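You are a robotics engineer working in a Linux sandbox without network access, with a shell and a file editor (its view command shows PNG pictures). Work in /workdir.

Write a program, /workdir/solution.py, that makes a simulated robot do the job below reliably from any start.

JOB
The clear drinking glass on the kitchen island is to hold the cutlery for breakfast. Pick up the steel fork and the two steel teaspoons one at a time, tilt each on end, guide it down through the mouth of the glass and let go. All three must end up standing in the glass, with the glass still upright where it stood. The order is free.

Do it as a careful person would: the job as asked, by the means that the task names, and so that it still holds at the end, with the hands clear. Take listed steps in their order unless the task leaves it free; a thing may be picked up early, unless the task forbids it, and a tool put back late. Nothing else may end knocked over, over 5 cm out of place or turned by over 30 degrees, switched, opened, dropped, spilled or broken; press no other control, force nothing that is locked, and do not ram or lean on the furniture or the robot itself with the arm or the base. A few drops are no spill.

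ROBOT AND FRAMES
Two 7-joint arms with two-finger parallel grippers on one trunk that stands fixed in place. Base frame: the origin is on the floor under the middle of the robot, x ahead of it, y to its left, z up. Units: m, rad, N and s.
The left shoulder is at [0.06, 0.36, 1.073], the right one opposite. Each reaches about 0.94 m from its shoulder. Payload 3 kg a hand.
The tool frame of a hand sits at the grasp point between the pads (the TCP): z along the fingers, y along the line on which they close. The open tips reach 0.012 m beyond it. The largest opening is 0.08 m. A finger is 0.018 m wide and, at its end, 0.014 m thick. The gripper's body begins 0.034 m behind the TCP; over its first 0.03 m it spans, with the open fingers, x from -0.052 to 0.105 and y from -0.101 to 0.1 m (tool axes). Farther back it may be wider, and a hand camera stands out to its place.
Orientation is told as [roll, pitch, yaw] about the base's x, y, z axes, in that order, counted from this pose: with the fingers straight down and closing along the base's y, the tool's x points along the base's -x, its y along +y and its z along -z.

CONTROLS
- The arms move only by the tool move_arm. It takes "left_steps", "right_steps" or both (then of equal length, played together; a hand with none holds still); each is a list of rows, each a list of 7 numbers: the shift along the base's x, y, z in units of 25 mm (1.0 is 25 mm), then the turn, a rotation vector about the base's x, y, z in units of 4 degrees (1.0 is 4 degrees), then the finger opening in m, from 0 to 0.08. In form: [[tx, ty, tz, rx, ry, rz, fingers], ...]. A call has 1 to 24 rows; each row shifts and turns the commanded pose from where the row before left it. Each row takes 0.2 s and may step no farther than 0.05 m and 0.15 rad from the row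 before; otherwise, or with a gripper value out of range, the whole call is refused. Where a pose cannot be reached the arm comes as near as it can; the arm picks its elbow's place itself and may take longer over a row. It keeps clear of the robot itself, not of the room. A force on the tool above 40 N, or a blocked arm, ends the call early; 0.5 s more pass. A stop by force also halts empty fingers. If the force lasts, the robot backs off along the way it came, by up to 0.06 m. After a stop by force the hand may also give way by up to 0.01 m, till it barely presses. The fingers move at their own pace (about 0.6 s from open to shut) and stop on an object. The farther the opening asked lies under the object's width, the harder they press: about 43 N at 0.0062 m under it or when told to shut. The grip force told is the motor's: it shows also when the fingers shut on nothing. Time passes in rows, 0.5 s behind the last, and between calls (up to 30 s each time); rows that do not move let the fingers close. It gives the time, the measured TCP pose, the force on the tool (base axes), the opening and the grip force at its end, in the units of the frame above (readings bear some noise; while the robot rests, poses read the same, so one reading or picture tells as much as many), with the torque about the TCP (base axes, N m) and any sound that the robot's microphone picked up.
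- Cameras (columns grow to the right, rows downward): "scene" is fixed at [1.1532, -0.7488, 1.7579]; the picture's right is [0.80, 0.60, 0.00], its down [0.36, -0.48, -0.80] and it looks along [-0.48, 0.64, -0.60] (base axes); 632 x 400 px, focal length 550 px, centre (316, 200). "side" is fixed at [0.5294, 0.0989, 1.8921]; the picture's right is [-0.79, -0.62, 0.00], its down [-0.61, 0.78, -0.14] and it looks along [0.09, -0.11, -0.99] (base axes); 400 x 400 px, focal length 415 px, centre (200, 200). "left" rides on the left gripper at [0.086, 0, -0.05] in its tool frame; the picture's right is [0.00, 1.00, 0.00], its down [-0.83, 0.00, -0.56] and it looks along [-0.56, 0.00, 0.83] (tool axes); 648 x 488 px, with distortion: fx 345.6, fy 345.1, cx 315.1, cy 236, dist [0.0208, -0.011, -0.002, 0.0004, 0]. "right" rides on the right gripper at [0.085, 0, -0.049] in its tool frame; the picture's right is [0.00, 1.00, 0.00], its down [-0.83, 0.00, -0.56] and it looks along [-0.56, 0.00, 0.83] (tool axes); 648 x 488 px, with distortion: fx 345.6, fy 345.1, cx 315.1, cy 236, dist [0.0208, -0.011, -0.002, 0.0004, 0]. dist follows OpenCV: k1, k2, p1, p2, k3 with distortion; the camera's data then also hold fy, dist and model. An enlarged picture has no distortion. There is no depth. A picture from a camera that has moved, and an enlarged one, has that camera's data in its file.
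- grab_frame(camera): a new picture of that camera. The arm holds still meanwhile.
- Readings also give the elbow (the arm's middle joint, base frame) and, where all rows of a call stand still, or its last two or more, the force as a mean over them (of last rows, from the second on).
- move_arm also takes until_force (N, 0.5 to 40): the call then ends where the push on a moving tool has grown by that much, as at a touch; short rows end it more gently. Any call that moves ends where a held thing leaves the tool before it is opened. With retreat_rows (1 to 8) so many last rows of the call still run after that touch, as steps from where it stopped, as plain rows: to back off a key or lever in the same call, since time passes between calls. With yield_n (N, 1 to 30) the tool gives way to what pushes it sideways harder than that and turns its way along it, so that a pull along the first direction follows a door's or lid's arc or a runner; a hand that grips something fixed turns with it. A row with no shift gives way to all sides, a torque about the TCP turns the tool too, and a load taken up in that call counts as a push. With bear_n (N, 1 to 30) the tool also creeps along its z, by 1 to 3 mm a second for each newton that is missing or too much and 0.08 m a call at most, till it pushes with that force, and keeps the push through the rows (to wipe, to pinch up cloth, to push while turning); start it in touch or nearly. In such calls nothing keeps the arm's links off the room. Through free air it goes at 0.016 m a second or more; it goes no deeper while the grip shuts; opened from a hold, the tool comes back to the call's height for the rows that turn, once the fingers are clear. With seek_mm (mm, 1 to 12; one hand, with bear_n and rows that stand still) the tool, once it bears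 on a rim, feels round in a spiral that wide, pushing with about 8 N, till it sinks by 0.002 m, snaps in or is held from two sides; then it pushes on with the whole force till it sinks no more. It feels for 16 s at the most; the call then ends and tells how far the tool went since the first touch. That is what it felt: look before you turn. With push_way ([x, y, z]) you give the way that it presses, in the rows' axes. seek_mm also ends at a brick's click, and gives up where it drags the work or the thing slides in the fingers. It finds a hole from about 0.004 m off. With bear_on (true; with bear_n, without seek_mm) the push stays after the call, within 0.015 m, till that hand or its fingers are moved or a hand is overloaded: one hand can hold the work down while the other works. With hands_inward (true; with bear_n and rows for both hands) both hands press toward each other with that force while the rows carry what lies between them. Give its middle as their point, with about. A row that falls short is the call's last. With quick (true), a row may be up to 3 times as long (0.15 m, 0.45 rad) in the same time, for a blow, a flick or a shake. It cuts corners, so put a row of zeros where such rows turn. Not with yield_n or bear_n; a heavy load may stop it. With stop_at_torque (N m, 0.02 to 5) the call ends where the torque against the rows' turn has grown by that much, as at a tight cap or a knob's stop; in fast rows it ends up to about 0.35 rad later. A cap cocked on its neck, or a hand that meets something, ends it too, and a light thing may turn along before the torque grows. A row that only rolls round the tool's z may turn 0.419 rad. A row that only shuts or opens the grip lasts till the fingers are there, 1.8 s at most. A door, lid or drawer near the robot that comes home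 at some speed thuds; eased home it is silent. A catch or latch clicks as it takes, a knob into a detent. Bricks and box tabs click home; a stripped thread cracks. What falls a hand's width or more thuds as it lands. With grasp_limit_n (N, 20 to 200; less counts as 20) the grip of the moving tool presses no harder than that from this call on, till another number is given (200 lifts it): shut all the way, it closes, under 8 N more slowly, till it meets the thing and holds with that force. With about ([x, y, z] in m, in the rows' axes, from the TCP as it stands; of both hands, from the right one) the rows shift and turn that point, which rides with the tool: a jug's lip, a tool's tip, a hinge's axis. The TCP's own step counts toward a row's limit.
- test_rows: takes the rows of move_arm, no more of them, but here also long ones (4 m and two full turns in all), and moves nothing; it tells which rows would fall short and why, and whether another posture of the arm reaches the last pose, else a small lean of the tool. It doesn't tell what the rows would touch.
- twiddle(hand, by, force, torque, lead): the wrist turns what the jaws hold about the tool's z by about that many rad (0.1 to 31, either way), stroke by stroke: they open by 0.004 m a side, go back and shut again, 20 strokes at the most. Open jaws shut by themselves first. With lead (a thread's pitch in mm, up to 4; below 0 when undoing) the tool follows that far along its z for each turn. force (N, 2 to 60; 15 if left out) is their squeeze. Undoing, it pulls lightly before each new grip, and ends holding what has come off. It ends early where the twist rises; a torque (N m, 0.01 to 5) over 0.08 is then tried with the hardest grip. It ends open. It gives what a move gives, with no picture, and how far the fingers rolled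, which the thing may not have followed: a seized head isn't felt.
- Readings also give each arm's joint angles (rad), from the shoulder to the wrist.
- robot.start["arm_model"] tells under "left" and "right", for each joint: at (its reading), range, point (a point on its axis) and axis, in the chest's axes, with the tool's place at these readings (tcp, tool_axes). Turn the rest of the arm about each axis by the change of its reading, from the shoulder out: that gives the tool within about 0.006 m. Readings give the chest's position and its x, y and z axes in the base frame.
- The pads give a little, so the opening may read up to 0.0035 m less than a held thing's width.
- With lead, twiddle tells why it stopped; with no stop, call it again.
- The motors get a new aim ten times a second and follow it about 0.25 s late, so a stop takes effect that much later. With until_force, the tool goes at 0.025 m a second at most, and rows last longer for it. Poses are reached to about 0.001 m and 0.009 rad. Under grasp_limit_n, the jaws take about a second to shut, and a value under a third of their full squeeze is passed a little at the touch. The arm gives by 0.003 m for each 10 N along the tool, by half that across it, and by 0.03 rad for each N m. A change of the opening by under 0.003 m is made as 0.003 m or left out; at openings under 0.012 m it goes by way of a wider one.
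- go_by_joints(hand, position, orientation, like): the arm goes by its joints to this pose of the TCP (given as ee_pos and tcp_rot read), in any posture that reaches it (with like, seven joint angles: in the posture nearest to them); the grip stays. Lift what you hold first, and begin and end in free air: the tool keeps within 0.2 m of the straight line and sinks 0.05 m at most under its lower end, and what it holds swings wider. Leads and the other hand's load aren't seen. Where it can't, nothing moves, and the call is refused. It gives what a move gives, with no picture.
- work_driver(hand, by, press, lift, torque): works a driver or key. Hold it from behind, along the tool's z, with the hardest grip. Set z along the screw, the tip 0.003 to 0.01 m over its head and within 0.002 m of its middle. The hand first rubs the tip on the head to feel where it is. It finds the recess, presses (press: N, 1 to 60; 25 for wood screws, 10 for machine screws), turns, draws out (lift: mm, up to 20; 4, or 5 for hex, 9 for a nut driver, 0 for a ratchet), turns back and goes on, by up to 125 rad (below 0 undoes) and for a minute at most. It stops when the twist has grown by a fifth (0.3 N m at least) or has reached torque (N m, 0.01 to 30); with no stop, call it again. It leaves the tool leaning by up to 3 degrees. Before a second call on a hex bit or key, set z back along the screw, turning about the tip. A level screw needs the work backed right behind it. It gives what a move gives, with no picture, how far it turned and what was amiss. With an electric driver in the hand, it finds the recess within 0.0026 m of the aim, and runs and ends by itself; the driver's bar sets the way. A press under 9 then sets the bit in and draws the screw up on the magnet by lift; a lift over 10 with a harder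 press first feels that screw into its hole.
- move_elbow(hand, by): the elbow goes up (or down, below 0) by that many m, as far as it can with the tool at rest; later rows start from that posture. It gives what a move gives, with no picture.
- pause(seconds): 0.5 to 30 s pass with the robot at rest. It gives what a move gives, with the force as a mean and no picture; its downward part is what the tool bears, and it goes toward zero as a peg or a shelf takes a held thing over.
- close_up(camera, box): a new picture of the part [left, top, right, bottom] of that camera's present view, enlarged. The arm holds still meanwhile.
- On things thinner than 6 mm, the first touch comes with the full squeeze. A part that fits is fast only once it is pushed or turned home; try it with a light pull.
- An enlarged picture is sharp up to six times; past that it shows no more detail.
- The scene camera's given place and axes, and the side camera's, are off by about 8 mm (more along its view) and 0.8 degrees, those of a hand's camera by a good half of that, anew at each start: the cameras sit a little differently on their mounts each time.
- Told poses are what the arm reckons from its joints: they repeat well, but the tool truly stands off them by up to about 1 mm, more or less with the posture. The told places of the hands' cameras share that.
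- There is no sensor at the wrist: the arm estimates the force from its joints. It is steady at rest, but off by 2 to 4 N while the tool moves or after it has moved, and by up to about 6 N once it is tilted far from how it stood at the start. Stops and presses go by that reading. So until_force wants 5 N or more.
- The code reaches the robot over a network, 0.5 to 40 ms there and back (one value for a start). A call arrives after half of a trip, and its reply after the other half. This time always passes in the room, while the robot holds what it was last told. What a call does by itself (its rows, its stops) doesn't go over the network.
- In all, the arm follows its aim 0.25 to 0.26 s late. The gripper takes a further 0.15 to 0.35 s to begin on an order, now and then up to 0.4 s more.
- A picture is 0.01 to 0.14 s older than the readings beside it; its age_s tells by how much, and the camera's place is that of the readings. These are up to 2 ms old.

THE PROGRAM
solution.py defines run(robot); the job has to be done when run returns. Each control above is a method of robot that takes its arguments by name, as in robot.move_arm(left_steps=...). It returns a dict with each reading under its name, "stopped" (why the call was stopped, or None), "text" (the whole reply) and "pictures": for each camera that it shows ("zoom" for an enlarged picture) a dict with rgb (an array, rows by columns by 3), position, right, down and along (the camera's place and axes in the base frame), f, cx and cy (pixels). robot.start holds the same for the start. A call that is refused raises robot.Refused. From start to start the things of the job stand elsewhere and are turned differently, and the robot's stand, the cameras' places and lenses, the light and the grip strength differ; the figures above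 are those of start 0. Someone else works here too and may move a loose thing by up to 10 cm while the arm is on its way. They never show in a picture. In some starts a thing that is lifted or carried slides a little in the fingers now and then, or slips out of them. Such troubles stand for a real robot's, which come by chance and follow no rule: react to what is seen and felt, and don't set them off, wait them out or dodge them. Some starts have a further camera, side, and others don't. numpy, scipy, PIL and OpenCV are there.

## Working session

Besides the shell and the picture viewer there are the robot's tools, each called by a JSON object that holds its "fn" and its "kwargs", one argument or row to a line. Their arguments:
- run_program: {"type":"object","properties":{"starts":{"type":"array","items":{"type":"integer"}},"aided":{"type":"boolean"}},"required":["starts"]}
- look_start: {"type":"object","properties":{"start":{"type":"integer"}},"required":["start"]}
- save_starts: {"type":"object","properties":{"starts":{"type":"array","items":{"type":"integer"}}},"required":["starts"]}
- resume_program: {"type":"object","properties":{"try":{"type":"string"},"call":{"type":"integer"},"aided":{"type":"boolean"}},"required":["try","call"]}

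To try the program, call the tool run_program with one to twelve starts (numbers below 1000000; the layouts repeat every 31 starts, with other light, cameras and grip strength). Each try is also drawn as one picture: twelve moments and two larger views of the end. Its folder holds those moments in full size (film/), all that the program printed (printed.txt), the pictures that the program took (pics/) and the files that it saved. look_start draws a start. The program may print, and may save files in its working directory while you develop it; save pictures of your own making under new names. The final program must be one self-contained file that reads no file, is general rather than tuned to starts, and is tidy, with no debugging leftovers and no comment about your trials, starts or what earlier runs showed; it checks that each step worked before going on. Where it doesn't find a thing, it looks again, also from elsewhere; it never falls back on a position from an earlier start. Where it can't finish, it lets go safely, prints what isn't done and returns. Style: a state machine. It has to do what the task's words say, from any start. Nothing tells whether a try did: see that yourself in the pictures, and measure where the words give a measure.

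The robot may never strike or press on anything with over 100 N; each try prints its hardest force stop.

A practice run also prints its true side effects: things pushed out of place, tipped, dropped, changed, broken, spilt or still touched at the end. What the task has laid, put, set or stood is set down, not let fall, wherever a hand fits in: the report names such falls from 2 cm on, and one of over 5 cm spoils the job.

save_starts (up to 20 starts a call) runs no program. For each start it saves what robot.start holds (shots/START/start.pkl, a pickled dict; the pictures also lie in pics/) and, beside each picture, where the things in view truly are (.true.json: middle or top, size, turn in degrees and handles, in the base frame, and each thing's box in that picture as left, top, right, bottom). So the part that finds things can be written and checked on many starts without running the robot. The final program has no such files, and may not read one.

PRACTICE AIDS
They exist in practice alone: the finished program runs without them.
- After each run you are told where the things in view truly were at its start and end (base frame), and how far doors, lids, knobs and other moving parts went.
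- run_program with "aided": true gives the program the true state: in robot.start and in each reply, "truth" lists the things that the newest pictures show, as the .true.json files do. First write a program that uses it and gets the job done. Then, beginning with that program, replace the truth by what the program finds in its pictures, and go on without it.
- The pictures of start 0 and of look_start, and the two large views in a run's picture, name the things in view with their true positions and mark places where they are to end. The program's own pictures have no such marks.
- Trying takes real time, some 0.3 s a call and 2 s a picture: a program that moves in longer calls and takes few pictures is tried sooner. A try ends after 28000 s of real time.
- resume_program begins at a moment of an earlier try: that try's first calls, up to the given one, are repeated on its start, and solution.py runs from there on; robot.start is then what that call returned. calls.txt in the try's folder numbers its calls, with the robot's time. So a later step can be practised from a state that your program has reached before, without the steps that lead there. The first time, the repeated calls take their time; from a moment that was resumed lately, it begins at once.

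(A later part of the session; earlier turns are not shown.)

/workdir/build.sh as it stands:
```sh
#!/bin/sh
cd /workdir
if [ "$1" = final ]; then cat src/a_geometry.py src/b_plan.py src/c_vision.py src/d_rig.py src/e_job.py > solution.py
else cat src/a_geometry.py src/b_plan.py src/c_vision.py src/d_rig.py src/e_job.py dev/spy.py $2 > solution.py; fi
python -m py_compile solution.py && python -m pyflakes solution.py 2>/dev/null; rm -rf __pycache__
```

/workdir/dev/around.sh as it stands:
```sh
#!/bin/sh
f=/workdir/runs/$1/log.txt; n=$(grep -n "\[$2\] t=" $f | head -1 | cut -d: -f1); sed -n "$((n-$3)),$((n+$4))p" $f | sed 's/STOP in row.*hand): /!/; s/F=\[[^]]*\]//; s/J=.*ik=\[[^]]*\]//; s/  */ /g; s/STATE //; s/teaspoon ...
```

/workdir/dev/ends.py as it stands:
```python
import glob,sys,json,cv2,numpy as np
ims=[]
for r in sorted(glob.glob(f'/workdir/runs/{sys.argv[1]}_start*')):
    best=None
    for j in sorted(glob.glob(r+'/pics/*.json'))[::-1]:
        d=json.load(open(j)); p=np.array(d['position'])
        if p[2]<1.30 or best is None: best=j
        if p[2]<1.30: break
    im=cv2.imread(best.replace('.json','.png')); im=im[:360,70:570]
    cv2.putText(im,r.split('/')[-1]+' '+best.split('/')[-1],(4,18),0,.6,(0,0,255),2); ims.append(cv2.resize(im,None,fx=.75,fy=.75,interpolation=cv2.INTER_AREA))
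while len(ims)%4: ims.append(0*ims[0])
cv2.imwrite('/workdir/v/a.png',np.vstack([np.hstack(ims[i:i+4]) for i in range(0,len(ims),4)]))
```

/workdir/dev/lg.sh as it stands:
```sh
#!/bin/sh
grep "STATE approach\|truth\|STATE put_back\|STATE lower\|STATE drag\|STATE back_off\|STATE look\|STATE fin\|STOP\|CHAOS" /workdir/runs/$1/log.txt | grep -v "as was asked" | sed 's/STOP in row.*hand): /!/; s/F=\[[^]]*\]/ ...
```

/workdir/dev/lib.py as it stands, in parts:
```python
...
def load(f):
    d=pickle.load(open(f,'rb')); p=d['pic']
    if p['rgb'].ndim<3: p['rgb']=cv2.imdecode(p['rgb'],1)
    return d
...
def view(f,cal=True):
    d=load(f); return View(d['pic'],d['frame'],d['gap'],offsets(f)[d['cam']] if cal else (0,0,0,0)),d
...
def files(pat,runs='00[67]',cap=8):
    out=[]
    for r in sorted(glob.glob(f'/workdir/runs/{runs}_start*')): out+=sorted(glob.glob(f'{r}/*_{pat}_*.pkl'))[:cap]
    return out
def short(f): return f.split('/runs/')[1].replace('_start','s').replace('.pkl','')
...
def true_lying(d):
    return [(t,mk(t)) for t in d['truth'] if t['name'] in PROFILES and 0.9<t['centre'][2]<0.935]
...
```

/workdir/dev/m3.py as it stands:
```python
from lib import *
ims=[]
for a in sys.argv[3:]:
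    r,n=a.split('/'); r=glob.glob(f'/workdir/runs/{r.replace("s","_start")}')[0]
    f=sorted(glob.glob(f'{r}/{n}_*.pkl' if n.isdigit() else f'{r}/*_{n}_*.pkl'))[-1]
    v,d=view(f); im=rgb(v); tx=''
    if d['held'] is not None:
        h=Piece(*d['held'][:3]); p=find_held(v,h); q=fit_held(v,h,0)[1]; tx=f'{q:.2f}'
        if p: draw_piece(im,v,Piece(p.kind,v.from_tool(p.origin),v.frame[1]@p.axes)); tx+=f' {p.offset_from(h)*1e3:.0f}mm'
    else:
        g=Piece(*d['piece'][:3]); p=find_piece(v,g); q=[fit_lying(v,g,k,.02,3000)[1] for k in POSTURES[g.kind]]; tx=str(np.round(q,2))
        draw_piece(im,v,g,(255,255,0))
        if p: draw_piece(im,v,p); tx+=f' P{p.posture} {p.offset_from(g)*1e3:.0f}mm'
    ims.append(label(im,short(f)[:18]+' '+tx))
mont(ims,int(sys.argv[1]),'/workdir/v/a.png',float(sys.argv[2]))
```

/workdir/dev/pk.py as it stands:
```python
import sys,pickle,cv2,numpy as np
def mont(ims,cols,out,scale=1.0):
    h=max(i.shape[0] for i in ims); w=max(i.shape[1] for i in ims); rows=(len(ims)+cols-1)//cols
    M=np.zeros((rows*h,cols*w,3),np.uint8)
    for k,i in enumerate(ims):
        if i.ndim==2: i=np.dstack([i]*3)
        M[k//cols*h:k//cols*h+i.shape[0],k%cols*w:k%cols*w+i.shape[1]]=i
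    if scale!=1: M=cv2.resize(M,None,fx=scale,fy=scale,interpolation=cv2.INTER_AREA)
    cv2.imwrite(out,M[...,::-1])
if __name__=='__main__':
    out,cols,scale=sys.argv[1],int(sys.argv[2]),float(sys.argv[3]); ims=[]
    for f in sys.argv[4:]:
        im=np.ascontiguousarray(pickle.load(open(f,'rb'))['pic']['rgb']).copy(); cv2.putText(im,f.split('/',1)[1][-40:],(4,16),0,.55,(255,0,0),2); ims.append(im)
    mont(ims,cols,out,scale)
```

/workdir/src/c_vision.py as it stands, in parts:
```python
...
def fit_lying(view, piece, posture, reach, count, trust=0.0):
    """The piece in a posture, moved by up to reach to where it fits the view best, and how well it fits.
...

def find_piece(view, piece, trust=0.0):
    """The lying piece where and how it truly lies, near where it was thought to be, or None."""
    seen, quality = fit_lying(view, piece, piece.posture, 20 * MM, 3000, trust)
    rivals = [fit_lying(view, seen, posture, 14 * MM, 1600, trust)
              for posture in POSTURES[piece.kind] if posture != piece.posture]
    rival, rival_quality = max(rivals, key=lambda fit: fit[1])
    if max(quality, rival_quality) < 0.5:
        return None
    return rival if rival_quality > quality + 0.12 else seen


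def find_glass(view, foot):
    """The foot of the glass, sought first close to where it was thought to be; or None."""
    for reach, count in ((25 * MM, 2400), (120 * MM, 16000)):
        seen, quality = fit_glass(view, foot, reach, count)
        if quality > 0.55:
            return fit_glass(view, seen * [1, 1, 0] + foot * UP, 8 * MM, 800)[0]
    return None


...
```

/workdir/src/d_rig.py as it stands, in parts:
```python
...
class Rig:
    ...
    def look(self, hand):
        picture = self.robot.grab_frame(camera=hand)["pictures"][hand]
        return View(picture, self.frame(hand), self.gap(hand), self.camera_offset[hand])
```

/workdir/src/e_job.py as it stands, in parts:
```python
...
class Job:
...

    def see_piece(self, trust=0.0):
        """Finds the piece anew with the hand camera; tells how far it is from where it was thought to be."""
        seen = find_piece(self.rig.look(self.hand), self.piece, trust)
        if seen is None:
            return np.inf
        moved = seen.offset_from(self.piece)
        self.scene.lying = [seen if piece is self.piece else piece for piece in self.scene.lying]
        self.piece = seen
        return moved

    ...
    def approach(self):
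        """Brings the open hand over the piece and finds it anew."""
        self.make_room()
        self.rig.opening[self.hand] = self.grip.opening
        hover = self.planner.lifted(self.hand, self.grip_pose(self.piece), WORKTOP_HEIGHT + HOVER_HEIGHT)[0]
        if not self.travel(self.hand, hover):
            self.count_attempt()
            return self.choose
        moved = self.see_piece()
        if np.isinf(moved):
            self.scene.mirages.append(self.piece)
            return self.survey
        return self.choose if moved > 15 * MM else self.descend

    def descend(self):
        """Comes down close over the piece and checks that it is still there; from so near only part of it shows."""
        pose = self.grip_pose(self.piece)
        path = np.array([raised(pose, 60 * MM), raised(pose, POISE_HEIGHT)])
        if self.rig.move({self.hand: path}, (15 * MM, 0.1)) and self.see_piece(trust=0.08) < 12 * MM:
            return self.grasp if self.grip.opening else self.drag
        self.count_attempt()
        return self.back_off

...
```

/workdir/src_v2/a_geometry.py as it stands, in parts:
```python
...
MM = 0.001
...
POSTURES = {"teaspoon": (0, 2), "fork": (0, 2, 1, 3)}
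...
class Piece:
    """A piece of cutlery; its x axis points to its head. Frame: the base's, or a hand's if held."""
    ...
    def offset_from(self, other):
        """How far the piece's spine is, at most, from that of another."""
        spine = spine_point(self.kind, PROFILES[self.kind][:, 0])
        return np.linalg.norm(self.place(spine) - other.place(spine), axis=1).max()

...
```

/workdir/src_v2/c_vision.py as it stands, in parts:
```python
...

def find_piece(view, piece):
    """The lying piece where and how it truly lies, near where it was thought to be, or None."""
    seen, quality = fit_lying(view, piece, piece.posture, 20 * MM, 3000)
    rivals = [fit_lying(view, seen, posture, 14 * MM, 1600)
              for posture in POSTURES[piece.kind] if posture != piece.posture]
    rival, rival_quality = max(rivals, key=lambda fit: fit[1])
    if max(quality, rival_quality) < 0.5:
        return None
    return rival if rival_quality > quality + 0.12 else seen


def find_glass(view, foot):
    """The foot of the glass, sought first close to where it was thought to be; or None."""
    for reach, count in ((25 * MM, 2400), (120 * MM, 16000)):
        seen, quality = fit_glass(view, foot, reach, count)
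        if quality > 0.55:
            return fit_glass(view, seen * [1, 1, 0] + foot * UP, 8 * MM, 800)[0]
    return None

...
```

```bash
cd /workdir/dev && ./lg.sh 023_start74 150 | tail -22; grep -n "CHAOS drop fork" ../runs/023_start74/log.txt; tail -62 ../runs/023_start74/log.txt | head -42 | sed 's/J=.*ik=\[[^]]*\]//' | cut -c1-190; python audit.py 023
```

```text
  ('sp', (0.76, 0.038, 0.978), 133.0, 60)
approach sp [ 0.64 -0.076] -32 P0 left s=-24 f=0 l=34 r=0 c=0.13 o=28 
lower 
  ('sp', (0.765, 0.044, 0.977), 145.0, 54)
  ('sp', (0.756, 0.052, 0.988), 144.0, 117)
  ('sp', (0.766, 0.043, 0.978), 144.0, 55)
approach fork [0.785 0.24 ] 170 P0 left s=-10 f=180 l=20 r=0 c=0.57 o=24 -> [0.720 0.284] -100
  ('fork', (0.721, 0.283, 0.921), -101.0, 0)
approach fork [0.721 0.285] -100 P0 left s=-25 f=0 l=34 r=0 c=0.01 o=28 
CHAOS drop fork [0.716 0.25 0.945] [227. -74. 2.]
  ('fork', (0.707, 0.23, 1.004), 47.0, 113)
back_off 
  ('fork', (0.706, 0.228, 1.003), 47.0, 114)
  ('fork', (0.651, 0.168, 0.912), 47.0, 175)
approach fork [0.654 0.168] 47 P2 left s=-25 f=0 l=20 r=0 c=1.57 o=28 
CHAOS drop fork [0.688 0.105 0.92 ] [144. -68. 12.]
  ('fork', (0.663, 0.108, 1.007), -90.0, 86)
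back_off 
  ('fork', (0.635, 0.128, 0.998), -47.0, 68)
  ('fork', (0.503, 0.182, 0.011), -101.0, 0)
look_into_glass 
finish 
185:CHAOS drop fork [0.716 0.25  0.945] [227. -74.   2.]
214:CHAOS drop fork [0.688 0.105 0.92 ] [144. -68.  12.]
  [187] t=326.7 l move n=4 [0.7247 0.3091 1.0394] h=-100 l=34 r=0 gap=28.4 F=[0.6, -0.2, 0.1]   
STATE descend 
  [189] t=328.9 l move n=6 [0.7247 0.3095 0.9502] h=-101 l=34 r=-0 gap=28.4 F=[0.9, -0.9, -0.2]   
STATE grasp 
  [191] t=330.4 l move n=3 [0.7256 0.3088 0.9298] h=-101 l=34 r=-0 gap=28.4 F=[0.7, -0.8, 0.4]   
  [192] t=332.5 l move n=11 [0.7256 0.3089 0.9254] h=-101 l=34 r=-0 gap=28.4 F=[1.7, -0.5, 0.7]  STOP in row 8 (left hand): the force on the tool changed by as much as was asked; the c 
  [193] t=333.3 l move n=1 [0.7257 0.3089 0.9254] h=-101 l=34 r=-0 gap=28.4 F=[1.8, -0.3, 0.4]   
  [194] t=334.4 l move n=1 [0.7256 0.3089 0.9254] h=-101 l=34 r=-0 gap=7.9 F=[1.7, -0.3, 0.2]  | fork in tool [19  0 18] pitch 34  
  [195] t=335.5 l move n=3 [0.7255 0.3086 0.9553] h=-101 l=34 r=-0 gap=7.9 F=[-0.9, 0.9, -2.0]  | fork in tool [19  0 18] pitch 34  
STATE carry 
  [197] t=341.0 l move n=22 [0.7041 0.2378 1.0605] h=-134 l=-73 r=2 gap=7.9 F=[0.6, 2.5, -1.3]  | fork in tool [19  0 18] pitch 34  
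CHAOS drop fork [0.716 0.25  0.945] [227. -74.   2.]
  [198] t=342.1 l move n=1 [0.7039 0.2371 1.0601] h=-134 l=-73 r=2 gap=29.9 F=[0.1, 2.9, -0.4]   
      truth ('fork', (0.707, 0.23, 1.004), 47.0, 113)
STATE back_off 
  [199] t=343.4 l move n=1 [0.7039 0.2371 1.0601] h=-134 l=-73 r=2 gap=27.0 F=[0.1, 2.9, -0.4]   
  [200] t=344.7 l move n=4 [0.7043 0.2374 1.1   ] h=-134 l=-73 r=2 gap=27.0 F=[-0.8, 3.0, 0.5]   
      truth ('fork', (0.706, 0.228, 1.003), 47.0, 114)
STATE survey 
  [202] t=348.8 l move n=17 [0.5689 0.1893 1.3409] h=180 l=-4 r=0 gap=19.8 F=[1.3, 2.0, 0.5]   
      truth ('fork', (0.651, 0.168, 0.912), 47.0, 175)
  [203] t=349.6 l move n=1 [0.569  0.1892 1.3408] h=180 l=-4 r=0 gap=19.8 F=[1.3, 2.0, 0.6]   
  [204] t=353.7 l go_b n=0 [0.57   0.1897 1.3397] h=180 l=-4 r=-0 gap=19.8 F=[1.3, 0.6, -0.1]   
  [206] t=354.5 l move n=1 [0.5699 0.1898 1.3398] h=-180 l=-4 r=-0 gap=19.8 F=[1.4, 0.6, -0.9]   
  [208] t=357.6 r move n=9 [ 0.57   -0.1904  1.3401] h=-180 l=-4 r=0 gap=20.5 F=[-0.2, 0.7, 0.3]   
STATE choose 
STATE approach fork [0.654 0.168] 47 P2 left s=-25 f=0 l=20 r=0 c=1.57 o=28 
  [212] t=369.6 r move n=9 [ 0.4186 -0.4808  1.3398] h=-151 l=-0 r=0 gap=20.5 F=[-0.1, -0.8, 1.2]   
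  [214] t=374.6 l move n=21 [0.6401 0.1541 1.0394] h=47 l=20 r=0 gap=28.1 F=[1.3, 2.4, 0.7]   
STATE descend 
  [216] t=376.6 l move n=6 [0.635  0.1527 0.9503] h=48 l=20 r=0 gap=28.1 F=[-0.2, 2.6, 1.2]   
STATE grasp 
  [218] t=378.1 l move n=3 [0.6365 0.1535 0.9294] h=48 l=20 r=0 gap=28.1 F=[0.5, 1.5, -0.7]   
  [219] t=380.2 l move n=11 [0.6364 0.1531 0.9248] h=48 l=20 r=0 gap=27.7 F=[1.9, 1.7, 0.4]  STOP in row 8 (left hand): the force on the tool changed by as much as was asked; the c 
  [220] t=380.9 l move n=1 [0.6365 0.1531 0.9248] h=48 l=20 r=0 gap=28.1 F=[2.1, 1.8, -0.2]   
  [221] t=382.1 l move n=1 [0.6365 0.1531 0.9248] h=48 l=20 r=0 gap=7.2 F=[2.2, 1.9, 0.2]  | fork in tool [15  1 19] pitch 195  
  [222] t=383.2 l move n=3 [0.6364 0.1536 0.9552] h=48 l=20 r=0 gap=7.2 F=[0.7, 0.6, -0.4]  | fork in tool [15  0 19] pitch 195  
STATE carry 
  [224] t=386.9 l move n=15 [0.6594 0.1337 1.0154] h=124 l=0 r=0 gap=7.2 F=[0.4, 0.7, -0.3]  | fork in tool [15  0 19] pitch 165  
  [225] t=390.4 l move n=15 [0.6827 0.1149 1.0764] h=144 l=-68 r=12 gap=7.2 F=[-1.8, 0.7, -1.0]  | fork in tool [16  0 20] pitch 29  
CHAOS drop fork [0.688 0.105 0.92 ] [144. -68.  12.]
  [226] t=391.6 l move n=1 [0.6828 0.1149 1.0763] h=144 l=-68 r=12 gap=30.2 F=[-1.5, 0.4, -0.5]   
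approach choose  1; approach descend  148; back_off survey  71; carry back_off chaos 48; carry put_back  2; carry put_back slip 1; carry tilt_on_end  35; choose approach  149; choose finish  12; confirm survey  35; descend back_off  11; descend drag  8; descend grasp  129; drag back_off  8; grasp back_off slip 2; grasp carry  86; grasp lay_over  41; lay_over choose  40; lay_over put_back slip 1; look_into_glass choose  13; lower confirm  35; put_back back_off empty 2; put_back survey  2; survey choose  107; survey look_into_glass  13; tilt_on_end lower  35; tilt_on_end tilt_on_end  16; 
('descend', 'back_off') 023s66:15 023s69:43 023s73:17 023s74:17 023s84:16 023s84:76 023s84:91 023s84:265 023s84:282 023s84:299 023s84:316
('carry', 'put_back') 023s67:66 023s70:82
('survey', 'look_into_glass') 023s74:244
('approach', 'choose') 023s84:104
```

```bash
cd /workdir/dev && ./lg.sh 023_start84 140 | grep -v "'sp'\|tumbler" | sed -n 1,60p; python - <<'EOF'
from lib import *
for r,cs in (('023_start84',(76,91,265,282,299,316)),('023_start67',(66,)),('023_start70',(82,))):
    for f in sorted(glob.glob(f'/workdir/runs/{r}/*_*.pkl')):
        if 'descend' in f or 'carry' in f:
            d=load(f)
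            if any(0<=d['call']-c<=4 for c in cs): print(short(f),d['call'])
EOF
```

```text
  ('fork', (0.829, 0.109, 0.921), 166.0, 0)
look_into_glass 
approach sp [ 0.703 -0.18 ] -60 P0 right s=-24 f=0 l=34 r=0 c=0.01 o=28 
back_off 
approach sp [ 0.795 -0.172] -95 P0 right s=10 f=180 l=34 r=0 c=1.07 o=24 -> [ 0.759 -0.195] -80
approach sp [ 0.629 -0.162] -65 P0 right s=-24 f=0 l=34 r=0 c=0.01 o=28 
CHAOS drop sp [ 0.788 -0.195 0.908] [256. -69. 8.]
back_off 
approach sp [ 0.789 -0.25 ] 70 P2 right s=-45 f=180 l=20 r=0 c=1.98 o=24 -> [ 0.681 -0.325] 100
back_off 
approach sp [ 0.792 -0.25 ] 69 P2 right s=-45 f=180 l=20 r=0 c=2.01 o=24 -> [ 0.681 -0.325] 100
back_off 
approach sp [ 0.788 -0.25 ] 71 P2 right s=-45 f=180 l=0 r=0 c=2.05 o=24 -> [ 0.681 -0.325] 100
approach sp [ 0.793 -0.257] 57 P2 right s=-30 f=180 l=20 r=0 c=1.80 o=24 -> [ 0.681 -0.325] 100
approach sp [ 0.753 -0.196] -81 P0 right s=-24 f=0 l=34 r=0 c=0.03 o=28 
CHAOS drop sp [ 0.77 -0.266 0.898] [220. -93. 22.]
back_off 
approach sp [ 0.677 -0.32 ] 104 P2 right s=-24 f=0 l=20 r=0 c=0.26 o=28 
lower 
approach sp [ 0.725 -0.229] -31 P2 right s=-24 f=0 l=20 r=0 c=0.00 o=28 
lower 
approach fork [0.825 0.11 ] 166 P0 left s=-10 f=180 l=20 r=0 c=1.24 o=24 -> [0.755 0.158] 20
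  ('fork', (0.759, 0.158, 0.921), 20.0, 0)
approach fork [0.755 0.158] 20 P0 right s=-25 f=0 l=34 r=0 c=0.05 o=28 
CHAOS drop fork [ 0.833 -0.014 0.898] [218. -56. -7.]
  ('fork', (0.908, 0.068, 0.921), -139.0, 0)
back_off 
approach fork [0.899 0.07 ] -139 P0 left s=10 f=120 l=40 r=0 c=3.55 o=0 -> [0.814 0.039] -139
back_off 
approach fork [0.9 0.07] -138 P0 left s=10 f=120 l=40 r=0 c=3.55 o=0 -> [0.815 0.039] -138
back_off 
approach fork [0.9 0.07] -139 P0 left s=10 f=140 l=40 r=0 c=3.63 o=0 -> [0.815 0.039] -139
back_off 
approach fork [0.9 0.07] -139 P0 left s=10 f=140 l=40 r=0 c=3.63 o=0 -> [0.815 0.038] -139
back_off 
approach fork [0.9 0.07] -139 P0 left s=-10 f=120 l=40 r=0 c=3.81 o=0 -> [0.815 0.038] -139
drag 
back_off 
  ('fork', (0.815, 0.039, 0.921), -138.0, 0)
approach fork [0.808 0.041] -138 P0 left s=-10 f=180 l=34 r=0 c=1.49 o=24 -> [0.720 0.035] 100
  ('fork', (0.72, 0.035, 0.921), 100.0, 0)
approach fork [0.721 0.035] 100 P0 right s=-25 f=0 l=34 r=0 c=0.07 o=28 
CHAOS drop fork [ 0.881 -0.094 0.954] [197. -74. 5.]
  ('fork', (0.878, -0.107, 1.0), 15.0, 120)
back_off 
  ('fork', (0.85, -0.116, 0.98), 16.0, 141)
  ('fork', (0.832, -0.12, 0.912), 16.0, 175)
approach fork [ 0.824 -0.121] 16 P2 right s=-25 f=0 l=20 r=0 c=0.14 o=28 
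lower 
  ('fork', (0.986, -0.176, 1.0), 177.0, 134)
finish 
023s84/015_descend_right 77
023s84/019_descend_right 92
023s84/051_descend_left 266
023s84/055_descend_left 283
023s84/059_descend_left 300
023s84/063_descend_left 317
```

```bash
cd /workdir/dev && ls ../runs/023_start67 ../runs/023_start70 | grep carry | head -8; python m3.py 3 0.7 023s84/014 023s84/015 023s84/050 023s84/051 023s84/059 023s84/067; ./around.sh 023_start67 66 8 10 | sed 's/J=.*ik=\[[^]]*\]//' | cut -c1-170; ./around.sh 023_start70 82 8 10 | sed 's/J=.*ik=\[[^]]*\]//'| cut -c1-170
```

```text
022_carry_right.pkl
029_carry_right.pkl
044_carry_left.pkl
022_carry_right.pkl
035_carry_right.pkl
060_carry_right.pkl
 [58] t=92.8 r move n=3 [ 0.594 -0.190 0.930] h=119 l=34 r=0 gap=28.1 
 [59] t=95.0 r move n=11 [ 0.594 -0.190 0.925] h=119 l=34 r=0 gap=28.1 !the force on the tool changed by as much as was asked; the 
 [60] t=95.7 r move n=1 [ 0.594 -0.190 0.925] h=119 l=34 r=0 gap=28.1 
 [61] t=96.9 r move n=1 [ 0.594 -0.190 0.925] h=119 l=34 r=0 gap=6.5 | teas in tool [13 0 19] pitch 34 
 [62] t=98.0 r move n=3 [ 0.594 -0.190 0.955] h=120 l=34 r=0 gap=6.5 | teas in tool [13 0 18] pitch 34 
carry 
 [64] t=102.3 r move n=18 [ 0.604 -0.187 1.027 ] h=168 l=-30 r=-8 gap=6.5 | teas in tool [12 0 18] pitch 35 
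 [65] t=108.3 r move n=18 [ 0.613 -0.184 1.051] h=-153 l=-81 r=-14 gap=6.5 | teas in tool [13 0 19] pitch 34 
 [66] t=110.5 r move n=8 [ 0.613 -0.184 1.226] h=-153 l=-81 r=-14 gap=6.5 | teas in tool [13 0 19] pitch 34 
 [67] test: right hand would fall short: row 8, 9, 10, 11 (row 8: joint 2, 5 at its end (1 is at the shoulder); short by 0.019 m and 0.035 r
 [68] test: right hand would fall short: row 23, 24 (row 23: joint 2, 5 at its end (1 is at the shoulder); short by 0.004 m and 0.052 rad; a
 [69] test: right hand would fall short: row 23, 24 (row 23: joint 2, 5 at its end (1 is at the shoulder); short by 0.003 m and 0.052 rad; a
 [70] test: right hand would fall short: row 6, 7, 8, 9, 10, 11 (row 6: joint 2, 5 at its end (1 is at the shoulder); short by 0.011 m and 0
 [71] test: right hand would fall short: row 22, 23, 24 (row 22: joint 2, 5 at its end (1 is at the shoulder); short by 0.035 m and 0.0 rad;
 [72] test: right hand would fall short: row 22, 23, 24 (row 22: joint 2, 5 at its end (1 is at the shoulder); short by 0.033 m and 0.017 ra
 [73] test: right hand would fall short: row 11, 12, 13, 14, 15, 16 (row 11: joint 2, 5 at its end (1 is at the shoulder); short by 0.017 m 
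 [74] test: right hand would fall short: row 22, 23, 24 (row 22: joint 2, 5 at its end (1 is at the shoulder); short by 0.035 m and 0.017 ra
 [75] test: right hand would fall short: row 22, 23, 24 (row 22: joint 2, 5 at its end (1 is at the shoulder); short by 0.035 m and 0.017 ra
put_back 
grasp 
 [75] t=114.4 r move n=3 [ 0.685 -0.104 0.929] h=100 l=34 r=0 gap=27.7 
 [76] t=116.5 r move n=11 [ 0.685 -0.104 0.926] h=100 l=34 r=0 gap=27.7 !the force on the tool changed by as much as was asked; the 
 [77] t=117.2 r move n=1 [ 0.685 -0.104 0.926] h=100 l=34 r=0 gap=27.7 
 [78] t=118.5 r move n=1 [ 0.685 -0.104 0.926] h=100 l=34 r=0 gap=6.0 | teas in tool [13 0 20] pitch 47 
 [79] t=119.7 r move n=3 [ 0.684 -0.104 0.956] h=100 l=34 r=0 gap=6.0 | teas in tool [13 0 20] pitch 47 
carry 
 [81] t=124.5 r move n=21 [ 0.749 -0.122 1.026] h=169 l=-26 r=11 gap=6.0 | teas in tool [15 0 20] pitch 34 
 [82] t=129.2 r move n=21 [ 0.807 -0.139 1.050] h=-130 l=-81 r=21 gap=6.0 | teas in tool [15 1 20] pitch 27 !the arm was blocked; the comman
put_back 
 [84] t=133.8 r move n=20 [ 0.745 -0.121 1.023] h=165 l=-23 r=11 gap=1.9 | teas in tool [14 3 21] pitch 63 
 [85] t=138.3 r move n=20 [ 0.684 -0.104 0.954] h=100 l=34 r=0 gap=1.9 | teas in tool [12 3 21] pitch 121 
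 [86] t=140.5 r move n=8 [ 0.685 -0.103 1.148] h=100 l=34 r=0 gap=1.9 | teas in tool [13 3 22] pitch 121 
 [87] t=143.1 r go_b n=0 [ 0.684 -0.104 1.148] h=100 l=34 r=0 gap=1.9 | teas in tool [13 3 21] pitch 121 
 [89] t=145.3 r move n=8 [ 0.684 -0.104 0.954] h=100 l=34 r=0 gap=1.9 | teas in tool [13 2 22] pitch 121 
 [90] t=146.4 r move n=3 [ 0.685 -0.104 0.930] h=100 l=34 r=0 gap=1.9 | teas in tool [14 3 21] pitch 121 
 [91] t=147.9 r move n=11 [ 0.685 -0.104 0.929] h=100 l=34 r=0 gap=1.9 | teas in tool [13 3 21] pitch 120 !the force on the tool changed by 
 [92] t=149.2 r move n=11 [ 0.685 -0.104 0.929] h=100 l=34 r=0 gap=1.9 | teas in tool [13 3 21] pitch 120 !the force on the tool changed by 
 [93] t=150.0 r move n=1 [ 0.685 -0.104 0.929] h=100 l=34 r=0 gap=1.9 | teas in tool [13 3 21] pitch 120 
```

View /workdir/v/a.png

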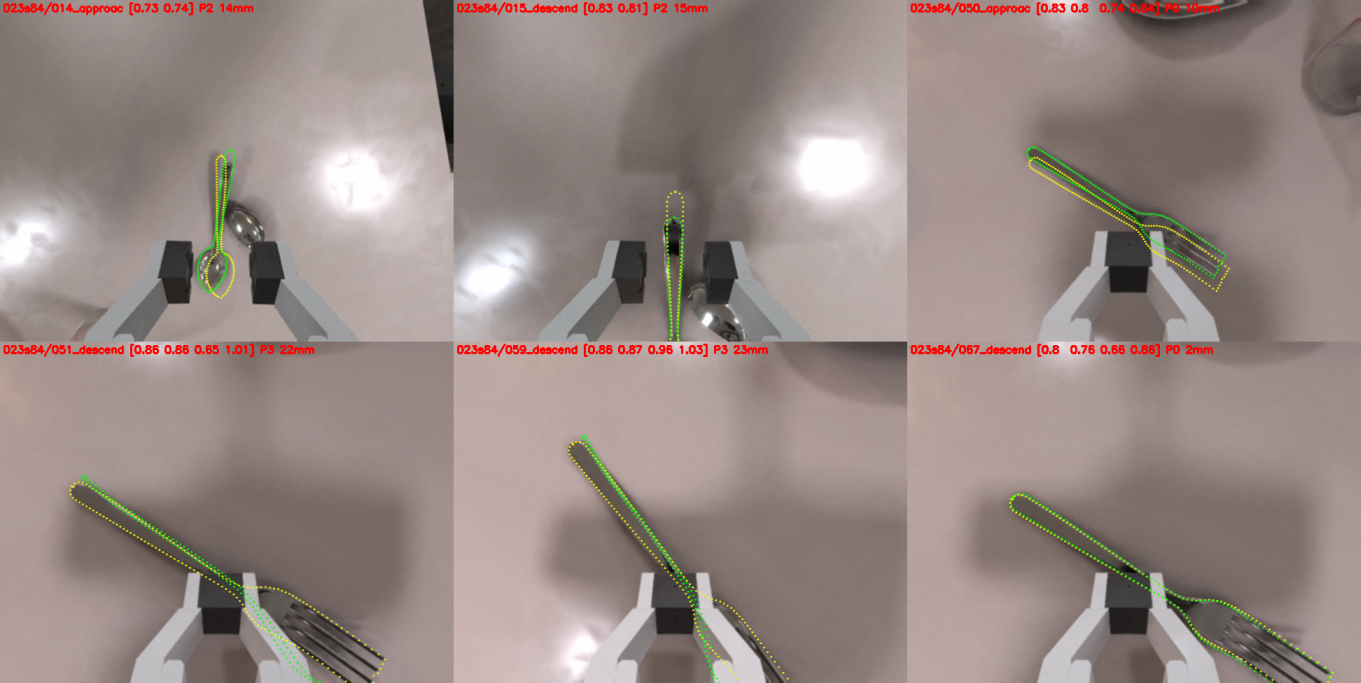

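```bash
cd /workdir && python - <<'EOF'
p='src/c_vision.py'; s=open(p).read()
old=s[s.index("def find_piece("):s.index("def find_glass(")]
new='''def find_piece(view, piece):
    """The lying piece where and how it truly lies, near where it was thought to be, or None."""
    seen, quality = fit_lying(view, piece, piece.posture, 20 * MM, 3000)
    rivals = [fit_lying(view, seen, posture, 14 * MM, 1600)
              for posture in POSTURES[piece.kind] if posture != piece.posture]
    rival, rival_quality = max(rivals, key=lambda fit: fit[1])
    if max(quality, rival_quality) < 0.5:
        return None
    return rival if rival_quality > quality + 0.12 else seen


def find_piece_close(view, piece):
    """The lying piece, or None, in a view so close that it tells little of its posture and its place lengthwise."""
    seen, quality = fit_lying(view, piece, piece.posture, 20 * MM, 3000, trust=0.08)
    return seen if quality > 0.45 else None


'''
s=s.replace(old,new); open(p,'w').write(s)
p='src/e_job.py'; s=open(p).read()
s=s.replace("def see_piece(self, trust=0.0):","def see_piece(self, finder):")
s=s.replace("seen = find_piece(self.rig.look(self.hand), self.piece, trust)","seen = finder(self.rig.look(self.hand), self.piece)")
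s=s.replace("self.see_piece(trust=0.08)","self.see_piece(find_piece_close)").replace("self.see_piece()","self.see_piece(find_piece)")
s=s.replace('''"""Comes down close over the piece and checks that it is still there; from so near only part of it shows."""''','''"""Comes down close over the piece and checks that it is still there."""''')
open(p,'w').write(s)
EOF
./build.sh final; cd dev; cat > t_close.py <<'EOF'
from lib import *
ok=[];bad=[]
for f in files('descend','02[03]',40)+files('descend','018',40):
    v,d=view(f); g=Piece(*d['piece'][:3]); tl=[p for t,p in true_lying(d) if p.kind==g.kind]
    if not tl: continue
    t=min(tl,key=lambda p:p.offset_from(g)); p,q=fit_lying(v,g,g.posture,.02,3000,.08)
    (ok if t.offset_from(g)<.03 else bad).append(q)
    if t.offset_from(g)<.03 and (q<.58 or p.offset_from(g)>.009): print(short(f),g.kind,g.posture,f'q {q:.2f} mv {p.offset_from(g)*1e3:.0f} prior {t.offset_from(g)*1e3:.0f} err {t.offset_from(p)*1e3:.0f}')
print(len(ok),np.round(sorted(ok)[:6],2),np.round(sorted(bad),2))
EOF
python t_close.py
```

```text
023s84/015_descend_right teaspoon 2 q 0.70 mv 14 prior 9 err 5
023s84/019_descend_right teaspoon 2 q 0.71 mv 13 prior 8 err 5
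198 [0.6  0.61 0.61 0.62 0.63 0.63] [0.03 0.04 0.04 0.05 0.07 0.07 0.13 0.31 0.33]
```

```bash
cd /workdir && ./build.sh final; python -m pyflakes --version; awk 'length>120{print FNR": "length}' solution.py; grep -n -i "pickle\|truth\|debug\|todo\| trial\| run " solution.py; md5sum solution.py
```

```text
780:        """How well lines of pixels run along the edges: a value and a length for each point."""
820:        run = np.gradient(strokes, axis=-2)
839:    run = np.gradient(strokes, axis=1) / lengths[..., None]
7e08177968af3b57afa2921927d10407  solution.py
python3.13: No module named pyflakes
```

{"fn": "run_program", "kwargs": {
  "starts": [136,137,138,139,140,141,142,143,144,145,146,147],
  "aided": false
}}

```text
start 136: the program ran to its end; ended at 227 s after 139 calls; force stops 0; side effects: none; picture: runs/024_start136/film.png
truly, at the start (base frame, m): fork middle [0.781, 0.24, 0.921], turned 170.0 degrees; tumbler middle [0.754, 0.05, 0.956], turned 112.0 degrees; teaspoon middle [0.726, -0.171, 0.917], turned -7.0 degrees; teaspoon middle [0.595, -0.15, 0.917], turned -90.0 degrees
truly, at the end (base frame, m): fork middle [0.78, 0.054, 1.004], turned -171.0 degrees; tumbler middle [0.754, 0.05, 0.956], turned 112.0 degrees; teaspoon middle [0.782, 0.048, 0.984], turned -136.0 degrees; teaspoon middle [0.78, 0.058, 0.984], turned -114.0 degrees
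truly, parts that move: island middle top drawer slides from 0 (shut) to 360 (open) mm: 0 at the start, 0 to 0 on the way, 0 at the end; island right drawer slides from 0 (shut) to 360 (open) mm: 0 at the start, 0 to 0 on the way, 0 at the end; island middle second drawer slides from 0 (shut) to 360 (open) mm: 0 at the start, 0 to 0 on the way, 0 at the end; kitchen scale tare button slides from 0 (shut) to 2 (open) mm: -0 at the start, -0 to -0 on the way, -0 at the end; island left drawer slides from 0 (shut) to 360 (open) mm: 0 at the start, 0 to 0 on the way, 0 at the end
Done: the fork and both teaspoons stand in the glass.

start 137: the program ran to its end; ended at 365 s after 226 calls; force stops 0; side effects: none; picture: runs/024_start137/film.png
truly, at the start (base frame, m): fork middle [0.698, 0.156, 0.921], turned 22.0 degrees; tumbler middle [0.928, 0.11, 0.956], turned -124.0 degrees; teaspoon middle [0.826, -0.205, 0.917], turned 116.0 degrees; teaspoon middle [0.606, -0.152, 0.917], turned 84.0 degrees
truly, at the end (base frame, m): fork middle [0.919, 0.118, 1.019], turned -142.0 degrees; tumbler middle [0.928, 0.11, 0.956], turned -124.0 degrees; teaspoon middle [0.942, 0.102, 0.98], turned 151.0 degrees; teaspoon middle [0.948, 0.105, 0.981], turned 158.0 degrees
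truly, parts that move: island middle top drawer slides from 0 (shut) to 360 (open) mm: 0 at the start, 0 to 0 on the way, 0 at the end; kitchen scale tare button slides from 0 (shut) to 2 (open) mm: -0 at the start, -0 to -0 on the way, -0 at the end; island middle second drawer slides from 0 (shut) to 360 (open) mm: 0 at the start, 0 to 0 on the way, 0 at the end; island right drawer slides from 0 (shut) to 360 (open) mm: 0 at the start, 0 to 0 on the way, 0 at the end; island left drawer slides from 0 (shut) to 360 (open) mm: 0 at the start, 0 to 0 on the way, 0 at the end
The teaspoon slipped out of the fingers.
The teaspoon slipped out of the fingers.
The fork slipped out of the fingers.
Done: the fork and both teaspoons stand in the glass.

start 138: the program ran to its end; ended at 285 s after 188 calls; force stops 0; side effects: none; picture: runs/024_start138/film.png
truly, at the start (base frame, m): fork middle [0.718, 0.206, 0.921], turned -97.0 degrees; tumbler middle [0.691, 0.026, 0.956], turned -125.0 degrees; teaspoon middle [0.857, -0.24, 0.917], turned 112.0 degrees; teaspoon middle [0.699, -0.132, 0.917], turned 112.0 degrees
truly, at the end (base frame, m): fork middle [0.706, 0.048, 1.003], turned -123.0 degrees; tumbler middle [0.691, 0.026, 0.956], turned -125.0 degrees; teaspoon middle [0.702, 0.052, 0.984], turned -161.0 degrees; teaspoon middle [0.71, 0.045, 0.984], turned 177.0 degrees
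truly, parts that move: island middle top drawer slides from 0 (shut) to 360 (open) mm: 0 at the start, 0 to 0 on the way, 0 at the end; island right drawer slides from 0 (shut) to 360 (open) mm: 0 at the start, 0 to 0 on the way, 0 at the end; island middle second drawer slides from 0 (shut) to 360 (open) mm: 0 at the start, 0 to 0 on the way, 0 at the end; island left drawer slides from 0 (shut) to 360 (open) mm: 0 at the start, 0 to 0 on the way, 0 at the end
The fork slipped out of the fingers.
The fork can't go in as it is held; putting it down again.
Done: the fork and both teaspoons stand in the glass.

start 139: the program ran to its end; ended at 584 s after 362 calls; force stops 0; side effects: none; picture: runs/024_start139/film.png
truly, at the start (base frame, m): fork middle [0.676, 0.112, 0.921], turned 21.0 degrees; tumbler middle [0.9, -0.185, 0.956], turned 175.0 degrees; teaspoon middle [0.751, -0.261, 0.917], turned 45.0 degrees; teaspoon middle [0.636, -0.083, 0.917], turned 46.0 degrees
truly, at the end (base frame, m): fork middle [0.924, -0.173, 1.004], turned -150.0 degrees; tumbler middle [0.9, -0.185, 0.956], turned 176.0 degrees; teaspoon middle [0.925, -0.168, 0.986], turned 164.0 degrees; teaspoon middle [0.923, -0.172, 0.984], turned 160.0 degrees
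truly, parts that move: island middle top drawer slides from 0 (shut) to 360 (open) mm: 0 at the start, 0 to 0 on the way, 0 at the end; island middle second drawer slides from 0 (shut) to 360 (open) mm: 0 at the start, 0 to 0 on the way, 0 at the end; island right drawer slides from 0 (shut) to 360 (open) mm: 0 at the start, 0 to 0 on the way, 0 at the end
The teaspoon slipped out of the fingers.
The teaspoon slipped out of the fingers.
The teaspoon slipped out of the fingers.
The teaspoon slipped out of the fingers.
The teaspoon slipped out of the fingers.
The teaspoon slipped out of the fingers.
The teaspoon slipped out of the fingers.
The teaspoon slipped out of the fingers.
The teaspoon slipped out of the fingers.
Done: the fork and both teaspoons stand in the glass.

start 140: the program ran to its end; ended at 199 s after 126 calls; force stops 0; side effects: none; picture: runs/024_start140/film.png
truly, at the start (base frame, m): fork middle [0.669, 0.157, 0.921], turned -6.0 degrees; tumbler middle [0.758, 0.043, 0.956], turned -68.0 degrees; teaspoon middle [0.733, -0.149, 0.917], turned 21.0 degrees; teaspoon middle [0.623, -0.272, 0.917], turned 98.0 degrees
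truly, at the end (base frame, m): fork middle [0.785, 0.047, 1.003], turned -169.0 degrees; tumbler middle [0.758, 0.043, 0.956], turned -68.0 degrees; teaspoon middle [0.786, 0.042, 0.985], turned -132.0 degrees; teaspoon middle [0.784, 0.052, 0.984], turned -111.0 degrees
truly, parts that move: island middle top drawer slides from 0 (shut) to 360 (open) mm: 0 at the start, 0 to 0 on the way, 0 at the end; island right drawer slides from 0 (shut) to 360 (open) mm: 0 at the start, 0 to 0 on the way, 0 at the end; island middle second drawer slides from 0 (shut) to 360 (open) mm: 0 at the start, 0 to 0 on the way, 0 at the end; island left drawer slides from 0 (shut) to 360 (open) mm: 0 at the start, 0 to 0 on the way, 0 at the end
Done: the fork and both teaspoons stand in the glass.

start 141: the program ran to its end; ended at 206 s after 117 calls; force stops 0; side effects: none; picture: runs/024_start141/film.png
truly, at the start (base frame, m): fork middle [0.666, 0.037, 0.921], turned 88.0 degrees; tumbler middle [0.827, -0.171, 0.956], turned -148.0 degrees; teaspoon middle [0.703, -0.146, 0.917], turned 60.0 degrees; teaspoon middle [0.585, -0.067, 0.917], turned -84.0 degrees
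truly, at the end (base frame, m): fork middle [0.829, -0.172, 1.015], turned -172.0 degrees; tumbler middle [0.827, -0.171, 0.956], turned -148.0 degrees; teaspoon middle [0.845, -0.166, 0.982], turned -160.0 degrees; teaspoon middle [0.851, -0.168, 0.983], turned -168.0 degrees
truly, parts that move: island right drawer slides from 0 (shut) to 360 (open) mm: 0 at the start, 0 to 0 on the way, 0 at the end; island middle top drawer slides from 0 (shut) to 360 (open) mm: 0 at the start, 0 to 0 on the way, 0 at the end; island middle second drawer slides from 0 (shut) to 360 (open) mm: 0 at the start, 0 to 0 on the way, 0 at the end
Done: the fork and both teaspoons stand in the glass.

start 142: the program ran to its end; ended at 236 s after 150 calls; force stops 0; side effects: none; picture: runs/024_start142/film.png
truly, at the start (base frame, m): fork middle [0.662, 0.108, 0.921], turned -16.0 degrees; tumbler middle [0.903, -0.057, 0.956], turned 28.0 degrees; teaspoon middle [0.772, -0.219, 0.917], turned -56.0 degrees; teaspoon middle [0.633, -0.192, 0.917], turned -62.0 degrees
truly, at the end (base frame, m): fork middle [0.931, -0.058, 1.002], turned 177.0 degrees; tumbler middle [0.903, -0.057, 0.956], turned 28.0 degrees; teaspoon middle [0.93, -0.051, 0.984], turned -119.0 degrees; teaspoon middle [0.931, -0.063, 0.985], turned -142.0 degrees
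truly, parts that move: island middle top drawer slides from 0 (shut) to 360 (open) mm: 0 at the start, 0 to 0 on the way, 0 at the end; island right drawer slides from 0 (shut) to 360 (open) mm: 0 at the start, 0 to 0 on the way, 0 at the end; island middle second drawer slides from 0 (shut) to 360 (open) mm: 0 at the start, 0 to 0 on the way, 0 at the end; island left drawer slides from 0 (shut) to 360 (open) mm: 0 at the start, 0 to 0 on the way, 0 at the end
The teaspoon slipped out of the fingers.
The fork slipped out of the fingers.
Done: the fork and both teaspoons stand in the glass.

start 143: the program ran to its end; ended at 269 s after 182 calls; force stops 0; side effects: none; picture: runs/024_start143/film.png
truly, at the start (base frame, m): fork middle [0.83, 0.147, 0.921], turned -136.0 degrees; tumbler middle [0.693, 0.069, 0.956], turned 82.0 degrees; teaspoon middle [0.804, -0.059, 0.917], turned -158.0 degrees; teaspoon middle [0.665, -0.194, 0.917], turned -100.0 degrees
truly, at the end (base frame, m): fork middle [0.719, 0.071, 1.004], turned -173.0 degrees; tumbler middle [0.693, 0.069, 0.956], turned 82.0 degrees; teaspoon middle [0.718, 0.077, 0.984], turned -115.0 degrees; teaspoon middle [0.721, 0.065, 0.984], turned -142.0 degrees
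truly, parts that move: island middle top drawer slides from 0 (shut) to 360 (open) mm: 0 at the start, 0 to 0 on the way, 0 at the end; island right drawer slides from 0 (shut) to 360 (open) mm: 0 at the start, 0 to 0 on the way, 0 at the end; island middle second drawer slides from 0 (shut) to 360 (open) mm: 0 at the start, 0 to 0 on the way, 0 at the end; kitchen scale tare button slides from 0 (shut) to 2 (open) mm: -0 at the start, -0 to -0 on the way, -0 at the end; island left drawer slides from 0 (shut) to 360 (open) mm: 0 at the start, 0 to 0 on the way, 0 at the end
Done: the fork and both teaspoons stand in the glass.

start 144: the program ran to its end; ended at 223 s after 149 calls; force stops 0; side effects: none; picture: runs/024_start144/film.png
truly, at the start (base frame, m): fork middle [0.749, 0.066, 0.921], turned -71.0 degrees; tumbler middle [0.621, -0.01, 0.956], turned -63.0 degrees; teaspoon middle [0.809, -0.206, 0.917], turned -134.0 degrees; teaspoon middle [0.691, -0.321, 0.917], turned 71.0 degrees
truly, at the end (base frame, m): fork middle [0.652, 0.005, 1.007], turned -134.0 degrees; tumbler middle [0.621, -0.01, 0.956], turned -63.0 degrees; teaspoon middle [0.619, 0.011, 0.98], turned -130.0 degrees; teaspoon middle [0.63, 0.008, 0.98], turned -157.0 degrees
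truly, parts that move: island middle top drawer slides from 0 (shut) to 360 (open) mm: 0 at the start, 0 to 0 on the way, 0 at the end; island right drawer slides from 0 (shut) to 360 (open) mm: 0 at the start, 0 to 0 on the way, 0 at the end; island middle second drawer slides from 0 (shut) to 360 (open) mm: 0 at the start, 0 to 0 on the way, 0 at the end; island left drawer slides from 0 (shut) to 360 (open) mm: 0 at the start, 0 to 0 on the way, 0 at the end
The teaspoon slipped out of the fingers.
Done: the fork and both teaspoons stand in the glass.

start 145: the program ran to its end; ended at 255 s after 159 calls; force stops 0; side effects: none; picture: runs/024_start145/film.png
truly, at the start (base frame, m): fork middle [0.805, 0.149, 0.921], turned -132.0 degrees; tumbler middle [0.852, -0.126, 0.956], turned 174.0 degrees; teaspoon middle [0.762, -0.139, 0.917], turned -87.0 degrees; teaspoon middle [0.64, -0.287, 0.917], turned 27.0 degrees
truly, at the end (base frame, m): fork middle [0.879, -0.129, 1.003], turned 175.0 degrees; tumbler middle [0.852, -0.126, 0.956], turned 174.0 degrees; teaspoon middle [0.879, -0.135, 0.985], turned -147.0 degrees; teaspoon middle [0.879, -0.124, 0.984], turned -125.0 degrees
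truly, parts that move: island middle top drawer slides from 0 (shut) to 360 (open) mm: 0 at the start, 0 to 0 on the way, 0 at the end; island right drawer slides from 0 (shut) to 360 (open) mm: 0 at the start, 0 to 0 on the way, 0 at the end; island middle second drawer slides from 0 (shut) to 360 (open) mm: 0 at the start, 0 to 0 on the way, 0 at the end; kitchen scale tare button slides from 0 (shut) to 2 (open) mm: -0 at the start, -0 to -0 on the way, -0 at the end; island left drawer slides from 0 (shut) to 360 (open) mm: 0 at the start, 0 to 0 on the way, 0 at the end
Done: the fork and both teaspoons stand in the glass.

start 146: the program ran to its end; ended at 260 s after 157 calls; force stops 0; side effects: none; picture: runs/024_start146/film.png
truly, at the start (base frame, m): fork middle [0.829, 0.109, 0.921], turned 166.0 degrees; tumbler middle [0.953, -0.168, 0.956], turned -102.0 degrees; teaspoon middle [0.801, -0.173, 0.917], turned -96.0 degrees; teaspoon middle [0.707, -0.181, 0.917], turned -60.0 degrees
truly, at the end (base frame, m): fork middle [0.98, -0.169, 1.003], turned 178.0 degrees; tumbler middle [0.953, -0.168, 0.956], turned -102.0 degrees; teaspoon middle [0.98, -0.168, 0.985], turned -131.0 degrees; teaspoon middle [0.984, -0.171, 0.987], turned -139.0 degrees
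truly, parts that move: island right drawer slides from 0 (shut) to 360 (open) mm: 0 at the start, 0 to 0 on the way, 0 at the end; island middle top drawer slides from 0 (shut) to 360 (open) mm: 0 at the start, 0 to 0 on the way, 0 at the end; island middle second drawer slides from 0 (shut) to 360 (open) mm: 0 at the start, 0 to 0 on the way, 0 at the end
Done: the fork and both teaspoons stand in the glass.

start 147: the program ran to its end; ended at 244 s after 160 calls; force stops 0; side effects: none; picture: runs/024_start147/film.png
truly, at the start (base frame, m): fork middle [0.787, 0.161, 0.921], turned -120.0 degrees; tumbler middle [0.949, -0.112, 0.956], turned 68.0 degrees; teaspoon middle [0.819, -0.164, 0.917], turned -100.0 degrees; teaspoon middle [0.765, -0.317, 0.917], turned 162.0 degrees
truly, at the end (base frame, m): fork middle [0.976, -0.117, 1.003], turned 171.0 degrees; tumbler middle [0.949, -0.112, 0.956], turned 69.0 degrees; teaspoon middle [0.976, -0.122, 0.985], turned -151.0 degrees; teaspoon middle [0.977, -0.111, 0.984], turned -129.0 degrees
truly, parts that move: island middle top drawer slides from 0 (shut) to 360 (open) mm: 0 at the start, 0 to 0 on the way, 0 at the end; island right drawer slides from 0 (shut) to 360 (open) mm: 0 at the start, 0 to 0 on the way, 0 at the end; island middle second drawer slides from 0 (shut) to 360 (open) mm: 0 at the start, 0 to 0 on the way, 0 at the end; island left drawer slides from 0 (shut) to 360 (open) mm: 0 at the start, 0 to 0 on the way, 0 at the end; kitchen scale tare button slides from 0 (shut) to 2 (open) mm: -0 at the start, -0 to -0 on the way, -0 at the end
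Done: the fork and both teaspoons stand in the glass.
```

```bash
cd /workdir && md5sum solution.py && cd dev && python ends.py 024; ls ../runs/024_start139/pics | grep png | tr '\n' ' '
```

```text
7e08177968af3b57afa2921927d10407  solution.py
000_left.png 000_right.png 000_scene.png 000_side.png 005_left.png 006_right.png 013_right.png 017_right.png 020_right.png 028_left.png 029_right.png 035_right.png 038_right.png 054_left.png 055_right.png 062_right.png 064_right.png 082_right.png 084_right.png 103_right.png 105_right.png 121_left.png 122_right.png 128_right.png 130_right.png 144_left.png 145_right.png 151_right.png 153_right.png 169_left.png 170_right.png 176_right.png 178_right.png 191_left.png 192_right.png 198_right.png 200_right.png 210_right.png 213_right.png 220_right.png 225_left.png 226_right.png 232_right.png 234_right.png 249_left.png 250_right.png 256_right.png 258_right.png 275_right.png 277_right.png 292_left.png 293_right.png 298_right.png 301_right.png 313_left.png 314_right.png 320_right.png 322_right.png 337_left.png 338_right.png 343_right.png 345_right.png 354_right.png 357_right.png 363_right.png 368_left.png 369_right.png 376_right.png 378_right.png 388_right.png 391_right.png 397_right.png 402_left.png 403_right.png 
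```

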